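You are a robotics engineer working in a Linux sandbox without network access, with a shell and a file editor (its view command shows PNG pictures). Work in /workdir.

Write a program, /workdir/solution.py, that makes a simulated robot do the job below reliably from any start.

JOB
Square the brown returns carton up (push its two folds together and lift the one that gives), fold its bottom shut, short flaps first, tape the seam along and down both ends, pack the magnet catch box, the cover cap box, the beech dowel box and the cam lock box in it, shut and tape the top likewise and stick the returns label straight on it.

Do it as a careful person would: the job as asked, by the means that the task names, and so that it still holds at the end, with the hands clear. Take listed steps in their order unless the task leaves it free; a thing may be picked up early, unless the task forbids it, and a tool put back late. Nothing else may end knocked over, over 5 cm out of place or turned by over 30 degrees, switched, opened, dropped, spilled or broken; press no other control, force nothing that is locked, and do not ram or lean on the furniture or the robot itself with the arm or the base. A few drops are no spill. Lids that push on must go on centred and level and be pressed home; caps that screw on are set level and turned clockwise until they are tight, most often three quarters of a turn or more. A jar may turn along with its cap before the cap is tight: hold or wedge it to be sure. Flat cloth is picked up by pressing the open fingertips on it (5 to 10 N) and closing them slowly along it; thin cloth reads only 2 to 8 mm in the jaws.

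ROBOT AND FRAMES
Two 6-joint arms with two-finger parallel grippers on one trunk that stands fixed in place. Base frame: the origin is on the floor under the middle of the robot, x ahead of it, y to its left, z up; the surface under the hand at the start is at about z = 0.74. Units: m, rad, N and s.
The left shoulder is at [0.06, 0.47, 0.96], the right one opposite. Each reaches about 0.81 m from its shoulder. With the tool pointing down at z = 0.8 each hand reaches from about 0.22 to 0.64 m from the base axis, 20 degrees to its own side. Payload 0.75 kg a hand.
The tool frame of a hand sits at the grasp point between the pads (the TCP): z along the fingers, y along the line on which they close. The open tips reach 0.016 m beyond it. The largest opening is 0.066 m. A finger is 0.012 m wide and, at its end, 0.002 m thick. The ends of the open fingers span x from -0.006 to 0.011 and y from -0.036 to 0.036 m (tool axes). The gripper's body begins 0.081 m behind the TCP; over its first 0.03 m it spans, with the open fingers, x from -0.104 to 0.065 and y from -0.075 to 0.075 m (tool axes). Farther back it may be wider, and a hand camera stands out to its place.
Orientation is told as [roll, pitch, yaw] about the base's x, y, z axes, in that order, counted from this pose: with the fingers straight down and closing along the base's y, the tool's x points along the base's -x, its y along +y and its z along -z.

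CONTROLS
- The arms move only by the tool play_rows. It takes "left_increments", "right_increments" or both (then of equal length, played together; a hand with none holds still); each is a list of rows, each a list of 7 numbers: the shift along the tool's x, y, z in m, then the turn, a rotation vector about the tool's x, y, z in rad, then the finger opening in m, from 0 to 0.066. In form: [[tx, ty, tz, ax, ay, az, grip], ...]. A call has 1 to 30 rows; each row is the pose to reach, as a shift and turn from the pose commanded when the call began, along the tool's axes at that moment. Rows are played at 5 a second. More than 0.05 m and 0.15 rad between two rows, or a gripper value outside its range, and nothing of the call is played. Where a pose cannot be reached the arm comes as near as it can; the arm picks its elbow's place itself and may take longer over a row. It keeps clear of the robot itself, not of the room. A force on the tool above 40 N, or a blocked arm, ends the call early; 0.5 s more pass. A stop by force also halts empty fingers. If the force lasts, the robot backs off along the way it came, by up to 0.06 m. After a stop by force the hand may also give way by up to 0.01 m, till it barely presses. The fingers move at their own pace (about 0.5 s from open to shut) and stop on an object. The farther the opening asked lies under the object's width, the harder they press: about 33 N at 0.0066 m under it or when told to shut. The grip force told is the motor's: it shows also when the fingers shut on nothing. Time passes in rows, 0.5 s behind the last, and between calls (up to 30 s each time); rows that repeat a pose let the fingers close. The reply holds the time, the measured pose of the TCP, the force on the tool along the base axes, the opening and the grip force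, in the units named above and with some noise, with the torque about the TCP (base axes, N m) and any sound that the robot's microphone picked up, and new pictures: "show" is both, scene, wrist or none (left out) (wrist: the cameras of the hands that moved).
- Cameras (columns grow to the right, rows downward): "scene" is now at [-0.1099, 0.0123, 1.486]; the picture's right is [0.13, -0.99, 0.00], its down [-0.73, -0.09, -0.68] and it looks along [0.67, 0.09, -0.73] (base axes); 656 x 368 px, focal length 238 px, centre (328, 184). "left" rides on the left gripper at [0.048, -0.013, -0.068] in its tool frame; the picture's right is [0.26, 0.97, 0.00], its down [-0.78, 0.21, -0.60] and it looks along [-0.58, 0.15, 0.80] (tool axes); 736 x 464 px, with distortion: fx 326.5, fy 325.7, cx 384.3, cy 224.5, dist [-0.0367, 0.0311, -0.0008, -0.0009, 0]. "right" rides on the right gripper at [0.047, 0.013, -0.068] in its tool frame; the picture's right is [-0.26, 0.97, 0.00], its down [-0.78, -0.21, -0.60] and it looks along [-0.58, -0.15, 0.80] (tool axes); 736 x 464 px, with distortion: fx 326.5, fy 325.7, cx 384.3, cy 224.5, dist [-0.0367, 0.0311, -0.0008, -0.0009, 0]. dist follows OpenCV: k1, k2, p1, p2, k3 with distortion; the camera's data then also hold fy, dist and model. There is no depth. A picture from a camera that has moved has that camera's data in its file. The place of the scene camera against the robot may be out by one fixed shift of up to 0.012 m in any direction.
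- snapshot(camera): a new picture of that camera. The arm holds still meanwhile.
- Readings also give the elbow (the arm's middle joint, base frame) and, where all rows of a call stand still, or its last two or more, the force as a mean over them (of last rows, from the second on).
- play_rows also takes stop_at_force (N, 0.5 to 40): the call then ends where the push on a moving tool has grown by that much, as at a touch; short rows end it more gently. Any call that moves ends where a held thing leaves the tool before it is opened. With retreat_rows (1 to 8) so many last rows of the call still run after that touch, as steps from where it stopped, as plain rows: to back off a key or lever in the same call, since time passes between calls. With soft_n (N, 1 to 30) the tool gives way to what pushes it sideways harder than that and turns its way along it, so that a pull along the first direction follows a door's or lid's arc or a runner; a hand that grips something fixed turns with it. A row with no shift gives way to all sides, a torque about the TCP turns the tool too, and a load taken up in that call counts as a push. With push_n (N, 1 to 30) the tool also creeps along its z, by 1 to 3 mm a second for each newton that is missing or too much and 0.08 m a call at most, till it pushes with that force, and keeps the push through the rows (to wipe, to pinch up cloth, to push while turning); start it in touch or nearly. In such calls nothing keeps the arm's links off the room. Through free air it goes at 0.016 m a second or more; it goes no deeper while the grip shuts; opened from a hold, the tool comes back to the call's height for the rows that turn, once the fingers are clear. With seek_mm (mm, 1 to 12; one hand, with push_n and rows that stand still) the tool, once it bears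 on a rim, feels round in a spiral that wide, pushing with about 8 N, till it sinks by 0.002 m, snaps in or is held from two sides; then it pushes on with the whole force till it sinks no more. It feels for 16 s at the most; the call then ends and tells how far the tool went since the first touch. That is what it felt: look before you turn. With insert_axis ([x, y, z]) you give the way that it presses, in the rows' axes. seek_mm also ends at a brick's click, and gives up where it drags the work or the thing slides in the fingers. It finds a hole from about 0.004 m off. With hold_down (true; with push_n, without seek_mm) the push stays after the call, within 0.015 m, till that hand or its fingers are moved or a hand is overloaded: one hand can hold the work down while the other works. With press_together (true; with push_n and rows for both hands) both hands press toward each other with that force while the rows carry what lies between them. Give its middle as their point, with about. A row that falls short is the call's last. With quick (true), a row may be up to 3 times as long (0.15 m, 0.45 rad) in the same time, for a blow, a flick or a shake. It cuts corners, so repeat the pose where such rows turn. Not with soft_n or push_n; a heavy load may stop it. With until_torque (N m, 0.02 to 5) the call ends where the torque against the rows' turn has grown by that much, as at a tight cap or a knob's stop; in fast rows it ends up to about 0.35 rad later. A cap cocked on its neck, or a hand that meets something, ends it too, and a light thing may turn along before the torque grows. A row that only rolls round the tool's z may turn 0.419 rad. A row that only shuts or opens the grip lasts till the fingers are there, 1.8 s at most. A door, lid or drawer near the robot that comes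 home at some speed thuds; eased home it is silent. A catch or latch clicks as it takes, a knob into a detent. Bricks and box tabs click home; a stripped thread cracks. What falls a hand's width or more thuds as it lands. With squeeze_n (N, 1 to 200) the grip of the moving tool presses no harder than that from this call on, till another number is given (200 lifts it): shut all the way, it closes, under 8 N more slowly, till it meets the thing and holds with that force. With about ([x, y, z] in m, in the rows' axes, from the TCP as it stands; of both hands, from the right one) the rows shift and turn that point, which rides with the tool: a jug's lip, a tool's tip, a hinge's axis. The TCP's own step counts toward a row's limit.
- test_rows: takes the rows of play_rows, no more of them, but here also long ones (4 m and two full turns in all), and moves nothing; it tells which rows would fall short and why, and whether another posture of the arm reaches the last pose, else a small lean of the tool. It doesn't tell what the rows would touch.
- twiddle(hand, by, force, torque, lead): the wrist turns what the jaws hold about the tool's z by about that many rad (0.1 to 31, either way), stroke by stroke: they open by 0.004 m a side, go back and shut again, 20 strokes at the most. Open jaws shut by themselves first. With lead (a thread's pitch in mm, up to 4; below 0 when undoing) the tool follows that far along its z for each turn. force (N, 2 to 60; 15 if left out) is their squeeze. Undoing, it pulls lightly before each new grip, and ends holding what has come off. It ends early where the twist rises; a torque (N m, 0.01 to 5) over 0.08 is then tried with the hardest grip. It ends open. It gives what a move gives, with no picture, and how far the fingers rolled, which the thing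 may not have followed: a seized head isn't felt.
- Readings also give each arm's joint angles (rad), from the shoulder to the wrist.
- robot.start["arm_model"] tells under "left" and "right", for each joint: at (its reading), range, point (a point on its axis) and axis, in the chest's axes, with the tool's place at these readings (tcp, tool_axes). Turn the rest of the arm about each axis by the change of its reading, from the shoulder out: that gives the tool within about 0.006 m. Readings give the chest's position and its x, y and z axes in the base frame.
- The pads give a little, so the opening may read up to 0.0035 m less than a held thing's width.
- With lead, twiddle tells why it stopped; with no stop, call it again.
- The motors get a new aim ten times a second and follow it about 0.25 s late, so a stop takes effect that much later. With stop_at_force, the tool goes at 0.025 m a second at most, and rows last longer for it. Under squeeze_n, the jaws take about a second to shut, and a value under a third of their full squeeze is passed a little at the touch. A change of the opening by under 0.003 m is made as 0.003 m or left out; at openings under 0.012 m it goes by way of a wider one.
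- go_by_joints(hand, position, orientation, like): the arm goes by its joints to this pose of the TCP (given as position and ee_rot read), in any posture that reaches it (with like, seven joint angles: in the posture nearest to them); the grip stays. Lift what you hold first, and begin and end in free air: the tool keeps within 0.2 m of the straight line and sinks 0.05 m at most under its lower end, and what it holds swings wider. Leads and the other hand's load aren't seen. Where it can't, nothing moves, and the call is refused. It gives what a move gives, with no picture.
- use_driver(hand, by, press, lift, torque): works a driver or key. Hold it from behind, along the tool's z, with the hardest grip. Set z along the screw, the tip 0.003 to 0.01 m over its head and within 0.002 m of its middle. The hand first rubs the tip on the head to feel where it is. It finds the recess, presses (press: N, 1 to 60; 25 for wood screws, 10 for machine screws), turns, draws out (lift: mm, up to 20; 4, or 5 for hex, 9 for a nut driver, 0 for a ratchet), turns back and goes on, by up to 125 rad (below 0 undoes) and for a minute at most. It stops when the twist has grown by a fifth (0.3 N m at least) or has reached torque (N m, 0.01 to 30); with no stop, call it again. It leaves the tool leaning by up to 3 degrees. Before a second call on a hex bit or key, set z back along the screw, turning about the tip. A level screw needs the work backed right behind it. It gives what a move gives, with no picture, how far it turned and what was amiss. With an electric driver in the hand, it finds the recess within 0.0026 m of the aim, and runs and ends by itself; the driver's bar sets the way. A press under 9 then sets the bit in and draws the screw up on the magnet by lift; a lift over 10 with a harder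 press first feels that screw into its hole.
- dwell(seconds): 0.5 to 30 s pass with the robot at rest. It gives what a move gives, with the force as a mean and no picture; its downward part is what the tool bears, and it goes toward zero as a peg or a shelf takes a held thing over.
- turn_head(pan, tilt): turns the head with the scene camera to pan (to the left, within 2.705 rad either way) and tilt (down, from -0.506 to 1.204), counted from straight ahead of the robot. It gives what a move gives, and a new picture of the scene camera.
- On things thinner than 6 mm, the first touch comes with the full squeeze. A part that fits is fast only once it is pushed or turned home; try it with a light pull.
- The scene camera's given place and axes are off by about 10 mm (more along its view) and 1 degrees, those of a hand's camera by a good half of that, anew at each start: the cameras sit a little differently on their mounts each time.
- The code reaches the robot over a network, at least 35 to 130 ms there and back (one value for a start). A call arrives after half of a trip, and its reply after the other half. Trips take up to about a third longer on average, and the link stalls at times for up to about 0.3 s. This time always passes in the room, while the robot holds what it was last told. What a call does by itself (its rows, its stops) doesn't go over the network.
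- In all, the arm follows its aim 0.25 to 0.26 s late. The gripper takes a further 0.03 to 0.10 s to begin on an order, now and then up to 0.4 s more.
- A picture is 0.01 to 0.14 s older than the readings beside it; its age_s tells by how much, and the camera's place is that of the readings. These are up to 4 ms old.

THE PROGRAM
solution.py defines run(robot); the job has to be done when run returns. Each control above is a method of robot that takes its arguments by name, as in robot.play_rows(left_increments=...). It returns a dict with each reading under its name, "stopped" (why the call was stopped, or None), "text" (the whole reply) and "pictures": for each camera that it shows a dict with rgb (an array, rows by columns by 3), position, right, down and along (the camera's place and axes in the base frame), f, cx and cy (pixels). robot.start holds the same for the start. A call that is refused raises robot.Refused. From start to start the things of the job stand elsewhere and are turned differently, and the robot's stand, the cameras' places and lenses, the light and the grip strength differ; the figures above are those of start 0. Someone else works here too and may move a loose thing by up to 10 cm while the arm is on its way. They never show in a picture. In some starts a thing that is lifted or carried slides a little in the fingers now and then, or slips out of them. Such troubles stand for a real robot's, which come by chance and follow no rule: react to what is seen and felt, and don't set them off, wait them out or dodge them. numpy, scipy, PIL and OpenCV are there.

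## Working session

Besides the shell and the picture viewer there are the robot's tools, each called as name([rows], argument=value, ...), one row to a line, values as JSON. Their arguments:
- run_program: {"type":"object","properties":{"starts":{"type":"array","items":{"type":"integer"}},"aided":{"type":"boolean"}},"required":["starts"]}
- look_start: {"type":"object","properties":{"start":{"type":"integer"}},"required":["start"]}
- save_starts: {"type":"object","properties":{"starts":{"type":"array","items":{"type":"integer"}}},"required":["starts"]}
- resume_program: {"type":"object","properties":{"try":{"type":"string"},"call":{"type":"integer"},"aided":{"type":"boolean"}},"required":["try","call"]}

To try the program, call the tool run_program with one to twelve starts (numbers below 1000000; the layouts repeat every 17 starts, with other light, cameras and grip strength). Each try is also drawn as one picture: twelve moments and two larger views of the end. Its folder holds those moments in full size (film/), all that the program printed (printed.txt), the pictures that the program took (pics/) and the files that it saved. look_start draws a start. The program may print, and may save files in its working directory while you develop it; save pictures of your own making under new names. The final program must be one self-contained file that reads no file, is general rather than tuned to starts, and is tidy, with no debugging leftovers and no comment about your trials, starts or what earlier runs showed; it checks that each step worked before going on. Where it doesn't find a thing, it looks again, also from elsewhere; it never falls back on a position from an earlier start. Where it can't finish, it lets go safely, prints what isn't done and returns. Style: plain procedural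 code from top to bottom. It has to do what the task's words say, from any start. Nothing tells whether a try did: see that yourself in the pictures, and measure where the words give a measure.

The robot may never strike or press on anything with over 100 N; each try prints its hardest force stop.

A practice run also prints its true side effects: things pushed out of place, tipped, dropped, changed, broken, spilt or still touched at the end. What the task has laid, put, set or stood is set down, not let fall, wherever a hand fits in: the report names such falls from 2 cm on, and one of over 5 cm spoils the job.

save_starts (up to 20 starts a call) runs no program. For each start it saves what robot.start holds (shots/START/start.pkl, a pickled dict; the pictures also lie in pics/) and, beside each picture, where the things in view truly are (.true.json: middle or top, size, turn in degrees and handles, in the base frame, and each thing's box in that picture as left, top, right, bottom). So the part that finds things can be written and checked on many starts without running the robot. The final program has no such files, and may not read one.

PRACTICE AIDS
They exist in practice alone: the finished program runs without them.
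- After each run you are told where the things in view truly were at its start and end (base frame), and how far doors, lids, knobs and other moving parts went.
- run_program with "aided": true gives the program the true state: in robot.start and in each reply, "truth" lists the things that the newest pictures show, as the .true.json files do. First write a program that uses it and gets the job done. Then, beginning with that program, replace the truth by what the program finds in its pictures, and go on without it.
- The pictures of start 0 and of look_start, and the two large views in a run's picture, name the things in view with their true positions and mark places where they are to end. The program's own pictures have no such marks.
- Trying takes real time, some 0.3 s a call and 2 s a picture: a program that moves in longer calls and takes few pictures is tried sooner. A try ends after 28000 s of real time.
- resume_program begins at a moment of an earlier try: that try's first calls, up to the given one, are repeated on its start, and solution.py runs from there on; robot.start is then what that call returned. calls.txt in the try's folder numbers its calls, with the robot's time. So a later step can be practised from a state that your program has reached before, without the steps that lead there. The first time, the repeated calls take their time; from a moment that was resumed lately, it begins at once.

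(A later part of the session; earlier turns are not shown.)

```bash
cd /workdir; dev/sm 076 200; for s in 0 3 8 14; do echo "-- $s"; awk '/^== square_up/,/^== turn_upside/' runs/076_start$s/log.txt | grep -E "TOUCH|SPAN|^   B|_b t=" | sed 's/.*phi=/phi /' | awk '{printf "%s", $0; if ($1=="phi"||$1=="SPAN") print ""}' | head -14 | cut -c1-140; done
```

```text
## 076_start0: square_up call 71 t=129 real 136
 square_up: TROUBLE the carton does not stay square
 square_up: TROUBLE the carton does not stay square
 square_up: TROUBLE the carton does not stay square
 square_up:FAILED <run_path>.Trouble: the carton does not stay square ['line 2424, in dev_run', 'line 2326, in persist', 'line 2244, in square_up']
## 076_start14: tape_seam call 264 t=462 real 555
 square_up: TROUBLE the carton does not stay square
 tape_seam: TROUBLE the tape does not stick to the carton
 tape_seam:FAILED <run_path>.Trouble: the tape does not stick to the carton ['line 2424, in dev_run', 'line 2326, in persist', 'line 1725, in tape_seam', 'line 1665, in anchor_tape']
## 076_start3: turn_upright call 294 t=508 real 686
 turn_upright: TROUBLE the carton has been moved
 turn_upright:FAILED <run_path>.Trouble: a pose is out of reach ['line 2331, in persist', 'line 2320, in back_off', 'line 815, in park', 'line 804, in swing', 'line 348, in follow', 'line 256, in send
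## 076_start8: turn_on_side call 335 t=546 real 720
 square_up: TROUBLE the carton does not stay square
 turn_on_side: TROUBLE the carton is not to be seen as it should stand
 turn_on_side:FAILED <run_path>.Trouble: a pose is out of reach ['line 2331, in persist', 'line 2320, in back_off', 'line 815, in park', 'line 804, in swing', 'line 348, in follow', 'line 256, in send
-- 0
   TOUCH [np.float64(-0.2), np.float64(0.1)]   SPAN 361.2 [1.0 -0.7 0.3] [4.4 0.2 1.4]
   B 10 h 6 shrunk 0.7 [0.5 -0.8 1.1] [2.3 0.5 2.1] F [1 9 -1] [6 -8 -1]phi 2.0 
   B 14 h 14 shrunk 21.9 [-10.8 -10.8 1.7] [-3.7 11.1 2.8] F [-1 -0 -4] [7 1 -6]phi 2.0 
   TOUCH [np.float64(0.7), np.float64(-0.4)]   SPAN 362.7 [1.8 1.2 -1.2] [1.5 0.0 -1.3]
   B 10 h 4 shrunk -0.2 [0.0 1.0 -1.4] [-0.7 -0.3 -1.1] F [2 8 -3] [5 -9 -3]phi 2.0 
   B 14 h 14 shrunk 22.1 [-11.6 -10.7 0.7] [-3.7 10.2 2.6] F [-0 1 -3] [4 1 -6]phi 2.0 
   TOUCH [np.float64(0.5), np.float64(-0.1)]   SPAN 362.0 [2.0 2.8 -0.4] [2.6 -0.1 -0.7]
   B 10 h 4 shrunk -0.3 [0.6 2.0 -0.7] [-0.4 -1.2 -0.8] F [4 10 -3] [4 -9 -5]phi 2.0 
   B 14 h 14 shrunk 23.5 [-11.5 -12.0 2.1] [-2.6 9.0 3.4] F [1 2 -4] [4 1 -6]phi 2.0 
-- 3
   TOUCH [np.float64(0.3), np.float64(0.5)]   SPAN 364.3 [2.3 2.6 0.3] [3.0 0.0 -1.5]
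   B 10 h 4 shrunk 0.7 [-1.9 1.3 -0.5] [0.0 -0.7 -1.5] F [1 12 -2] [5 -9 -6]phi 2.1 
   B 14 h 12 shrunk 1.1 [-0.9 0.7 0.9] [1.4 -0.2 -0.2] F [1 15 -3] [6 -13 -7]phi 5.7 
   B 16 h 24 shrunk 1.9 [-1.8 -0.8 1.1] [-0.4 -0.5 0.5] F [1 15 -3] [2 -14 -5]phi 10.8 
   B 18 h 40 shrunk 5.1 [-2.7 -2.6 1.6] [-0.7 1.6 1.4] F [-2 18 -4] [1 -15 -3]phi 17.2 
   B 18 h 56 shrunk 8.5 [-2.9 -3.6 2.1] [0.1 3.0 3.1] F [1 15 -4] [-2 -14 -2]phi 24.5 
-- 8
   TOUCH [np.float64(2.1), np.float64(1.4)]   SPAN 365.4 [2.1 6.4 -1.0] [3.8 -0.4 -0.7]
   B 10 h 5 shrunk 0.9 [0.9 5.9 -1.0] [1.1 0.0 -0.2] F [-4 19 0] [2 -12 -2]phi 2.0 
   B 14 h 12 shrunk 33.3 [-19.3 -14.1 2.5] [-1.6 9.9 2.5] F [-1 2 -2] [5 -0 -7]phi 2.0 
   TOUCH [np.float64(1.5), np.float64(1.4)]   SPAN 364.7 [3.0 4.7 -0.3] [5.6 -0.9 1.5]
   B 10 h 6 shrunk 0.6 [3.4 4.2 0.3] [3.3 -0.5 1.9] F [2 12 -2] [3 -12 -1]phi 2.0 
   B 14 h 11 shrunk 0.7 [2.5 3.6 0.6] [1.8 -1.1 -1.0] F [6 16 -3] [3 -17 -6]phi 3.6 
   B 16 h 25 shrunk 1.2 [3.3 3.3 0.7] [1.6 0.2 0.6] F [8 13 -3] [3 -16 -6]phi 8.9 
   B 18 h 40 shrunk 2.3 [2.3 2.6 0.7] [0.5 0.4 0.5] F [6 19 -3] [-7 -19 -4]phi 15.3 
   B 18 h 55 shrunk 6.0 [0.5 0.8 1.1] [2.3 1.5 1.2] F [1 20 -4] [-5 -15 -3]phi 21.7 
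   B 20 h 65 shrunk 8.4 [0.9 -0.2 2.4] [1.7 1.6 2.8] F [7 17 -5] [-4 -16 -2]phi 26.8 
-- 14
   TOUCH [np.float64(5.0), np.float64(1.6)]   SPAN 354.6 [4.4 6.7 -0.6] [4.3 -1.5 -1.3]
   B 10 h 5 shrunk 38.5 [-18.5 -17.3 2.6] [2.5 6.4 6.1] F [6 -4 -2] [2 0 -3]phi 2.0 
   TOUCH [np.float64(-1.8), np.float64(1.0)]   SPAN 362.5 [4.5 6.2 0.6] [2.6 -0.9 -1.7]
   B 10 h 7 shrunk 0.3 [3.3 6.4 1.3] [1.8 -0.7 1.0] F [0 17 -1] [-2 -10 -7]phi 3.1 
   B 14 h 15 shrunk 0.4 [3.5 5.9 1.3] [1.9 -0.9 0.7] F [15 11 -0] [-2 -14 -5]phi 6.2 
   B 16 h 29 shrunk 1.2 [3.6 6.0 1.2] [3.3 -0.1 2.2] F [16 11 -3] [-4 -14 -5]phi 11.3 
   B 18 h 45 shrunk 4.0 [3.6 5.9 2.1] [7.4 0.5 4.8] F [-1 24 -1] [-7 -18 -2]phi 18.7 
   B 18 h 62 shrunk 7.3 [3.9 5.7 2.1] [7.8 1.8 7.0] F [9 16 -3] [-4 -16 0]phi 25.9 
```

```bash
cd /workdir && wc -l src/*.py && cat src/a_core.py
```

```text
   374 src/a_core.py
   267 src/b_see.py
   194 src/c_room.py
   178 src/d_find.py
   124 src/dev_tools.py
   360 src/e_fold.py
   100 src/f_flaps.py
   264 src/g_tape.py
   259 src/h_pack.py
   125 src/i_label.py
   212 src/j_job.py
  2457 total
"""Squares up, packs, tapes and labels the returns carton with two arms.

Poses are 4 x 4 matrices in the base frame; lengths are in metres and angles in degrees, joint angles in radians.
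"""
import math
from types import SimpleNamespace

import cv2
import numpy as np
from scipy.ndimage import map_coordinates
from scipy.optimize import linear_sum_assignment
from scipy.spatial.transform import Rotation

X, Y, Z = np.eye(3)
TABLE = 0.74


class Trouble(Exception):
    """A step could not be done."""


class Lost(Trouble):
    """A thing is not where it was last seen, or has left the fingers."""


# ---------------------------------------------------------------- geometry

def vec(*values):
    return np.array(values, float)


def unit(v):
    return np.asarray(v, float) / np.linalg.norm(v)


def pose(position, axes=np.eye(3)):
    T = np.eye(4)
    T[:3, :3], T[:3, 3] = axes, position
    return T


def shift(x=0.0, y=0.0, z=0.0):
    return pose((x, y, z))


def spin(axis, degrees):
    return pose((0, 0, 0), cv2.Rodrigues(unit(axis) * math.radians(degrees))[0])


def nudge(twist):
    """The pose of a shift and a rotation vector, given as six numbers."""
    return pose(twist[:3], cv2.Rodrigues(np.array(twist[3:6], float))[0])


def twist_of(T):
    return np.r_[T[:3, 3], Rotation.from_matrix(T[:3, :3]).as_rotvec()]


def inverse(T):
    return pose(-T[:3, :3].T @ T[:3, 3], T[:3, :3].T)


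def put(T, points):
    return np.asarray(points, float) @ T[:3, :3].T + T[:3, 3]


def blend(A, B, part):
    return A @ nudge(twist_of(inverse(A) @ B) * part)


def on_table(x, y, yaw):
    return shift(x, y, TABLE) @ spin(Z, yaw)


def yaw_of(T):
    return math.degrees(math.atan2(T[1, 0], T[0, 0]))


def wrap(degrees, period=360.0):
    return (degrees + period / 2) % period - period / 2


def solve(misfit, sizes, tolerance, rounds=1, guess=0.0):
    """The unknowns, of about these sizes, that make the misfits least, and the weights of that finding.

    Misfits well over the tolerance count little.
    """
    x = np.zeros(len(sizes)) + np.divide(guess, sizes)
    for _ in range(rounds):
        here = misfit(x * sizes)
        slope = np.column_stack([(misfit((x + step) * sizes) - here) / 1e-3 for step in 1e-3 * np.eye(len(x))])
        change = np.zeros(len(x))
        for ease in (4, 2, 1, 1, 1, 1):
            trust = 1 / (1 + ((here + slope @ change) / (ease * tolerance)) ** 2)
            weights = slope.T @ (slope * trust[:, None]) + np.eye(len(x))
            change = -np.linalg.solve(weights, slope.T @ (trust * here) + x)
        x += change
    return x * sizes, weights / np.outer(sizes, sizes)


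# ---------------------------------------------------------------- the arms

UPPER_ARM = vec(0.0595, 0.0, 0.3)
FOREARM, HAND, TIP = 0.3, 0.2, 0.016
OPEN = 0.066
JOINT_LOW = vec(-3.054, -1.815, 0.035, -3.054, -1.832, -3.054)
JOINT_HIGH = vec(3.054, 1.221, 3.106, 3.054, 2.199, 3.054)
STIFFNESS = vec(155.0, 115.0, 220.0, 85.0, 85.0, 11.5)
DOWN = spin(Y, 180)


def new_arm(name, side):
    return SimpleNamespace(name=name, side=side, shoulder=vec(0.06, 0.47 * side, 0.96), error=np.zeros(15),
                           grip=OPEN, push=np.zeros(3), load=(0.0, np.zeros(3)), drag=np.zeros(6), trim=np.zeros(6),
                           held=np.zeros((0, 3)), point=np.zeros(3))


LEFT, RIGHT = new_arm("left", 1), new_arm("right", -1)
ARMS = (LEFT, RIGHT)
JOB = SimpleNamespace(robot=None, blocks={}, heard="", gun=None, label=None, boxes={}, packed=[], board_home=None)


def chain(arm, q):
    """A point on each joint's axis, the axes, and the tool's pose as the motors would read it at joint angles q."""
    R, p = np.eye(3), arm.shoulder
    points, axes = [], []
    for joint, link in enumerate((0 * Z, UPPER_ARM, FOREARM * Z, 0 * Z, 0 * Z, HAND * Z)):
        axis = Y if joint in (1, 2, 4) else -arm.side * Z
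        points.append(p)
        axes.append(R @ axis)
        R = R @ cv2.Rodrigues(axis * q[joint])[0]
        p = p + R @ link
    return np.array(points), np.array(axes), pose(p, R)


def tool_at(arm, q, error=None):
    """Where the tool truly is at readings q. The error holds six joint offsets, a shoulder shift and a camera twist."""
    error = arm.error if error is None else error
    return pose(error[6:9]) @ chain(arm, q + error[:6])[2]


def postures(arm, T):
    """The readings, for both ways of bending the wrist, at which the tool truly has pose T."""
    wrist = T[:3, 3] - HAND * T[:3, 2] - arm.shoulder - arm.error[6:9]
    upper, crook = np.linalg.norm(UPPER_ARM), math.atan2(UPPER_ARM[0], UPPER_ARM[2])
    cosine = (wrist @ wrist - upper ** 2 - FOREARM ** 2) / (2 * upper * FOREARM)
    if abs(cosine) > 1:
        return []
    waist, bend = math.atan2(wrist[1], wrist[0]), math.acos(cosine)
    lean = (math.atan2(math.hypot(wrist[0], wrist[1]), wrist[2])
            - math.atan2(FOREARM * math.sin(bend), upper + FOREARM * math.cos(bend)))
    M = (cv2.Rodrigues(Z * waist)[0] @ cv2.Rodrigues(Y * (lean + bend))[0]).T @ T[:3, :3]
    found = []
    for way in (1, -1):
        roll, twirl = math.atan2(way * M[1, 2], way * M[0, 2]), math.atan2(way * M[2, 1], -way * M[2, 0])
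        pitch = way * math.acos(np.clip(M[2, 2], -1, 1))
        found.append(vec(-arm.side * waist, lean - crook, bend + crook, -arm.side * roll, pitch, -arm.side * twirl)
                     - arm.error[:6])
    return found


def leeway(q):
    """How far the joints are from their limits and the elbow from being stretched."""
    return min(np.min(q - JOINT_LOW), np.min(JOINT_HIGH - q), np.min(q[..., 2]) - 0.35)


def posture_near(arm, T, near):
    found = postures(arm, T)
    return min(found, key=lambda q: np.abs(q - near).sum()) if found else None


def best_posture(arm, poses):
    """The leeway and the first posture of the best way to pass through the poses without flipping the wrist."""
    best = (-math.inf, None)
    for first in postures(arm, poses[0]):
        q, room = first, leeway(first)
        for T in poses[1:]:
            following = posture_near(arm, T, q)
            if following is None or np.abs(following - q).max() > 2.0:
                room = -math.inf
                break
            q, room = following, min(room, leeway(following))
        if min(room, 0.3) > min(best[0], 0.3):
            best = (room, first)
    return best


def lag(arm, q):
    """By how much the command has to lead readings q against gravity, joint friction and the wanted push."""
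    points, axes, T = chain(arm, q)
    shoulder, elbow, wrist = points[0], points[2], points[3]
    masses = ((1, 0.8, 0.2 * shoulder + 0.8 * elbow), (2, 0.8, 0.4 * elbow + 0.6 * wrist),
              (4, 0.75, wrist + 0.07 * T[:3, 2]), (5, 0.1, put(T, (-0.08, 0, -0.125))))

    def torque(force, point):
        return np.sum(axes * np.cross(point - points, force), axis=1)

    weight = sum(torque(-9.8 * mass * Z, point)[1] for _, mass, point in masses)
    sag = vec(0, -0.0035 - 0.00275 * weight, -0.0055, 0, 0, 0)
    effort = torque(arm.push, put(T, arm.point)) + torque(9.8 * arm.load[0] * Z, put(T, arm.load[1]))
    friction = vec(0.003, 0.0075 + 0.0017 * abs(weight + effort[1]), 0.0085, 0.004, 0.0045, 0.004)
    return sag + 0.9 * friction * arm.drag + effort / STIFFNESS + arm.trim


def take(reply):
    """Notes the readings of a reply."""
    for arm in ARMS:
        arm.q = np.delete(np.array(reply[arm.name + "_joint angles"], float), 2)
        arm.pose = tool_at(arm, arm.q)
        arm.force = np.array(reply[arm.name + "_force"], float)
        arm.torque = np.array(reply[arm.name + "_torque"], float)  #D
        arm.width = reply[arm.name + "_gripper_width"]
    return reply


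def rest_where_it_is(arm):
    arm.trim, arm.drag, arm.push = np.zeros(6), np.zeros(6), np.zeros(3)
    arm.aim, arm.goal, arm.sent = arm.q, arm.pose, chain(arm, arm.q + lag(arm, arm.q))[2]


def commands_for(arm, poses, push):
    """The commanded poses that bring the tool through the poses, while its push changes evenly to the given one."""
    commands, first_push = [], arm.push
    for count, T in enumerate(poses, 1):
        q = posture_near(arm, T, arm.aim)
        if q is None or leeway(q) < 0 or np.abs(q - arm.aim).max() > 1.0:
            raise Trouble(f"the {arm.name} arm cannot reach {T[:3, 3].round(3)}")
        arm.drag = np.clip(arm.drag + (q - arm.aim) / 0.0015, -1, 1)
        arm.trim = arm.trim * np.exp(-np.abs(q - arm.aim).max() / 0.3)
        arm.push = first_push + (push - first_push) * count / len(poses)
        arm.aim, arm.goal = q, T
        commands.append(chain(arm, q + lag(arm, q))[2])
    return commands


def send(arms, tracks, **options):
    """Plays one list of commanded poses for each arm, with rows put in where a step is too long."""
    rows, last = [], [arm.sent for arm in arms]
    for row in zip(*tracks):
        steps = [twist_of(inverse(A) @ B) for A, B in zip(last, row)]
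        parts = max(int(max(np.linalg.norm(s[:3]) / 0.048, np.linalg.norm(s[3:]) / 0.145)) + 1 for s in steps)
        rows += [[blend(A, B, k / parts) for A, B in zip(last, row)] for k in range(1, parts + 1)]
        last = row
    for first in range(0, len(rows), 30):
        batch = rows[first:first + 30]
        increments = {arm.name + "_increments": [[*map(float, twist_of(inverse(arm.sent) @ row[k])), float(arm.grip)]
                                                 for row in batch] for k, arm in enumerate(arms)}
        reply = take(JOB.robot.play_rows(**increments, **options))
        for arm, T in zip(arms, batch[-1]):
            arm.sent = T
        JOB.heard += reply["text"].partition("heard:")[2].partition("\n")[0]
        trace(arms, reply)  #D
        if reply["stopped"] or "out of reach" in reply["text"]:
            for arm in arms:
                rest_where_it_is(arm)
            raise (Lost if "left the tool" in reply["text"] else Trouble)(reply["stopped"] or "a pose is out of reach")


def glide(*legs, speed=0.12, **options):
    """Moves the arms together. Each leg is (arm, poses) or (arm, poses, push), with equally many poses."""
    arms = [leg[0] for leg in legs]
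    tracks, last = [[] for _ in legs], [arm.goal for arm in arms]
    for row in zip(*(leg[1] for leg in legs)):
        steps = [twist_of(inverse(A) @ B) for A, B in zip(last, row)]
        length = max(max(np.linalg.norm(s[:3]), 0.2 * np.linalg.norm(s[3:])) for s in steps)
        parts = max(1, math.ceil(length / (0.2 * speed) - 0.01))
        for track, A, B in zip(tracks, last, row):
            track += [blend(A, B, k / parts) for k in range(1, parts + 1)]
        last = row
    pushes = [leg[2] if len(leg) > 2 else leg[0].push for leg in legs]
    send(arms, [commands_for(*each) for each in zip(arms, tracks, pushes)], **options)


def move(arm, *poses, speed=0.12, push=None, **options):
    glide((arm, poses, arm.push if push is None else push), speed=speed, **options)


def set_grip(arm, opening, **options):
    arm.grip = opening
    send([arm], [[arm.sent]], **options)


def miss(arm):
    """From the tool's goal to where it is."""
    return arm.pose[:3, 3] - arm.goal[:3, 3]


def settle(*arms, within=0.002):
    """Trims the commands of arms in free air until their tools are at their goals."""
    for _ in range(3):
        off = [arm for arm in arms if np.linalg.norm(miss(arm)) > within or np.abs(arm.aim - arm.q).max() > 0.012]
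        if not off:
            return
        for arm in off:
            wanting = arm.aim - arm.q
            arm.drag = np.where(np.abs(wanting) > 0.0012, np.sign(wanting), arm.drag)
            arm.trim = arm.trim + np.where(np.abs(wanting) > 0.0012, 0.6 * wanting, 0)
        glide(*((arm, [arm.goal]) for arm in off))


def give_way(arm, way):
    """Moves the tool's goal, along a way, to where the tool is."""
    arm.goal = pose(unit(way) * (miss(arm) @ unit(way))) @ arm.goal


def feel(*legs):
    """Moves each arm, given with a step, on by such steps until something holds it back. That is then its goal."""
    for _ in range(14):
        free = [(arm, step) for arm, step in legs if miss(arm) @ step > -1.7 * (step @ step)]
        if not free:
            for arm, step in legs:
                give_way(arm, step)
            return
        glide(*((arm, [pose(step) @ arm.goal]) for arm, step in free))
    raise Trouble("the fingers feel nothing where they should")


def joint_path(stops, step):
    """Postures by way of the stops. The two roll joints stand still while the wrist is nearly straight."""
    way = [stops[0]]
    for start, goal in zip(stops, stops[1:]):
        first, last = (np.r_[q[:4], math.copysign(max(abs(q[4]), 0.3), q[4]), q[5]] for q in (start, goal))
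        way.append(first)
        if first[4] * last[4] < 0:
            crossing = [first + (last - first) * (first[4] - bend) / (first[4] - last[4])
                        for bend in np.sign(first[4]) * vec(0.3, -0.3)]
            way += [np.where(np.isin(range(6), (3, 5)), np.mean(crossing, axis=0), q) for q in crossing]
        way += [last, goal]
    return np.concatenate([np.linspace(A, B, 2 + int(np.abs(B - A).max() / step))[1:] for A, B in zip(way, way[1:])])


def follow(arm, stops):
    """Goes by way of postures, which may flip the wrist, and waits a little at each so as not to cut the corner."""
    arm.trim, arm.push, commands = np.zeros(6), np.zeros(3), []
    for stop in stops:
        commands += commands[-1:]
        path = joint_path([arm.aim, stop], 0.015)
        tools, last = [chain(arm, q)[2] for q in path], chain(arm, arm.aim)[2]
        for k, q in enumerate(path):
            following = min(k + 1, len(path) - 1)
            step = twist_of(inverse(last) @ tools[following])
            if following == k or max(np.linalg.norm(step[:3]) / 0.045, np.linalg.norm(step[3:]) / 0.135,
                                     np.abs(path[following] - arm.aim).max() / 0.18) > 1:
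                arm.drag = np.clip(arm.drag + (q - arm.aim) / 0.0015, -1, 1)
                arm.aim, last = q, tools[k]
                commands.append(chain(arm, q + lag(arm, q))[2])
    arm.goal = tool_at(arm, arm.aim)
    send([arm], [commands])
    if np.abs(arm.q - arm.aim).max() > 0.25:
        log("    WRONG BRANCH", arm.q.round(2), arm.aim.round(2))  #D
        go_by_joints(arm, arm.aim)


def go_by_joints(arm, q):
    """Lets the robot find its own way to a posture, after which the commanded pose is known exactly."""
    command = chain(arm, q + lag(arm, q))[2]
    angles = Rotation.from_matrix(command[:3, :3] @ DOWN[:3, :3].T).as_euler("xyz")
    try:
        reply = take(JOB.robot.go_by_joints(hand=arm.name, position=command[:3, 3].tolist(), orientation=angles.tolist(),
                                            like=np.insert(q, 2, 0.0).tolist()))
    except JOB.robot.Refused:
        reply = {"stopped": "refused"}
    arm.aim, arm.goal, arm.sent = q, tool_at(arm, q), command
    if reply["stopped"]:
        rest_where_it_is(arm)
        raise Trouble(f"the {arm.name} arm did not get to {command[:3, 3].round(3)}")


def fingers(tips, heading, lean, roll=0.0):
    """The pose with the fingertips at a place, leaning from straight down toward a heading.

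    With no roll the fingers are side by side and the small camera is under them.
    """
    return pose(tips) @ spin(Z, heading) @ spin(Y, -lean) @ DOWN @ spin(Z, roll) @ shift(z=-TIP)
```

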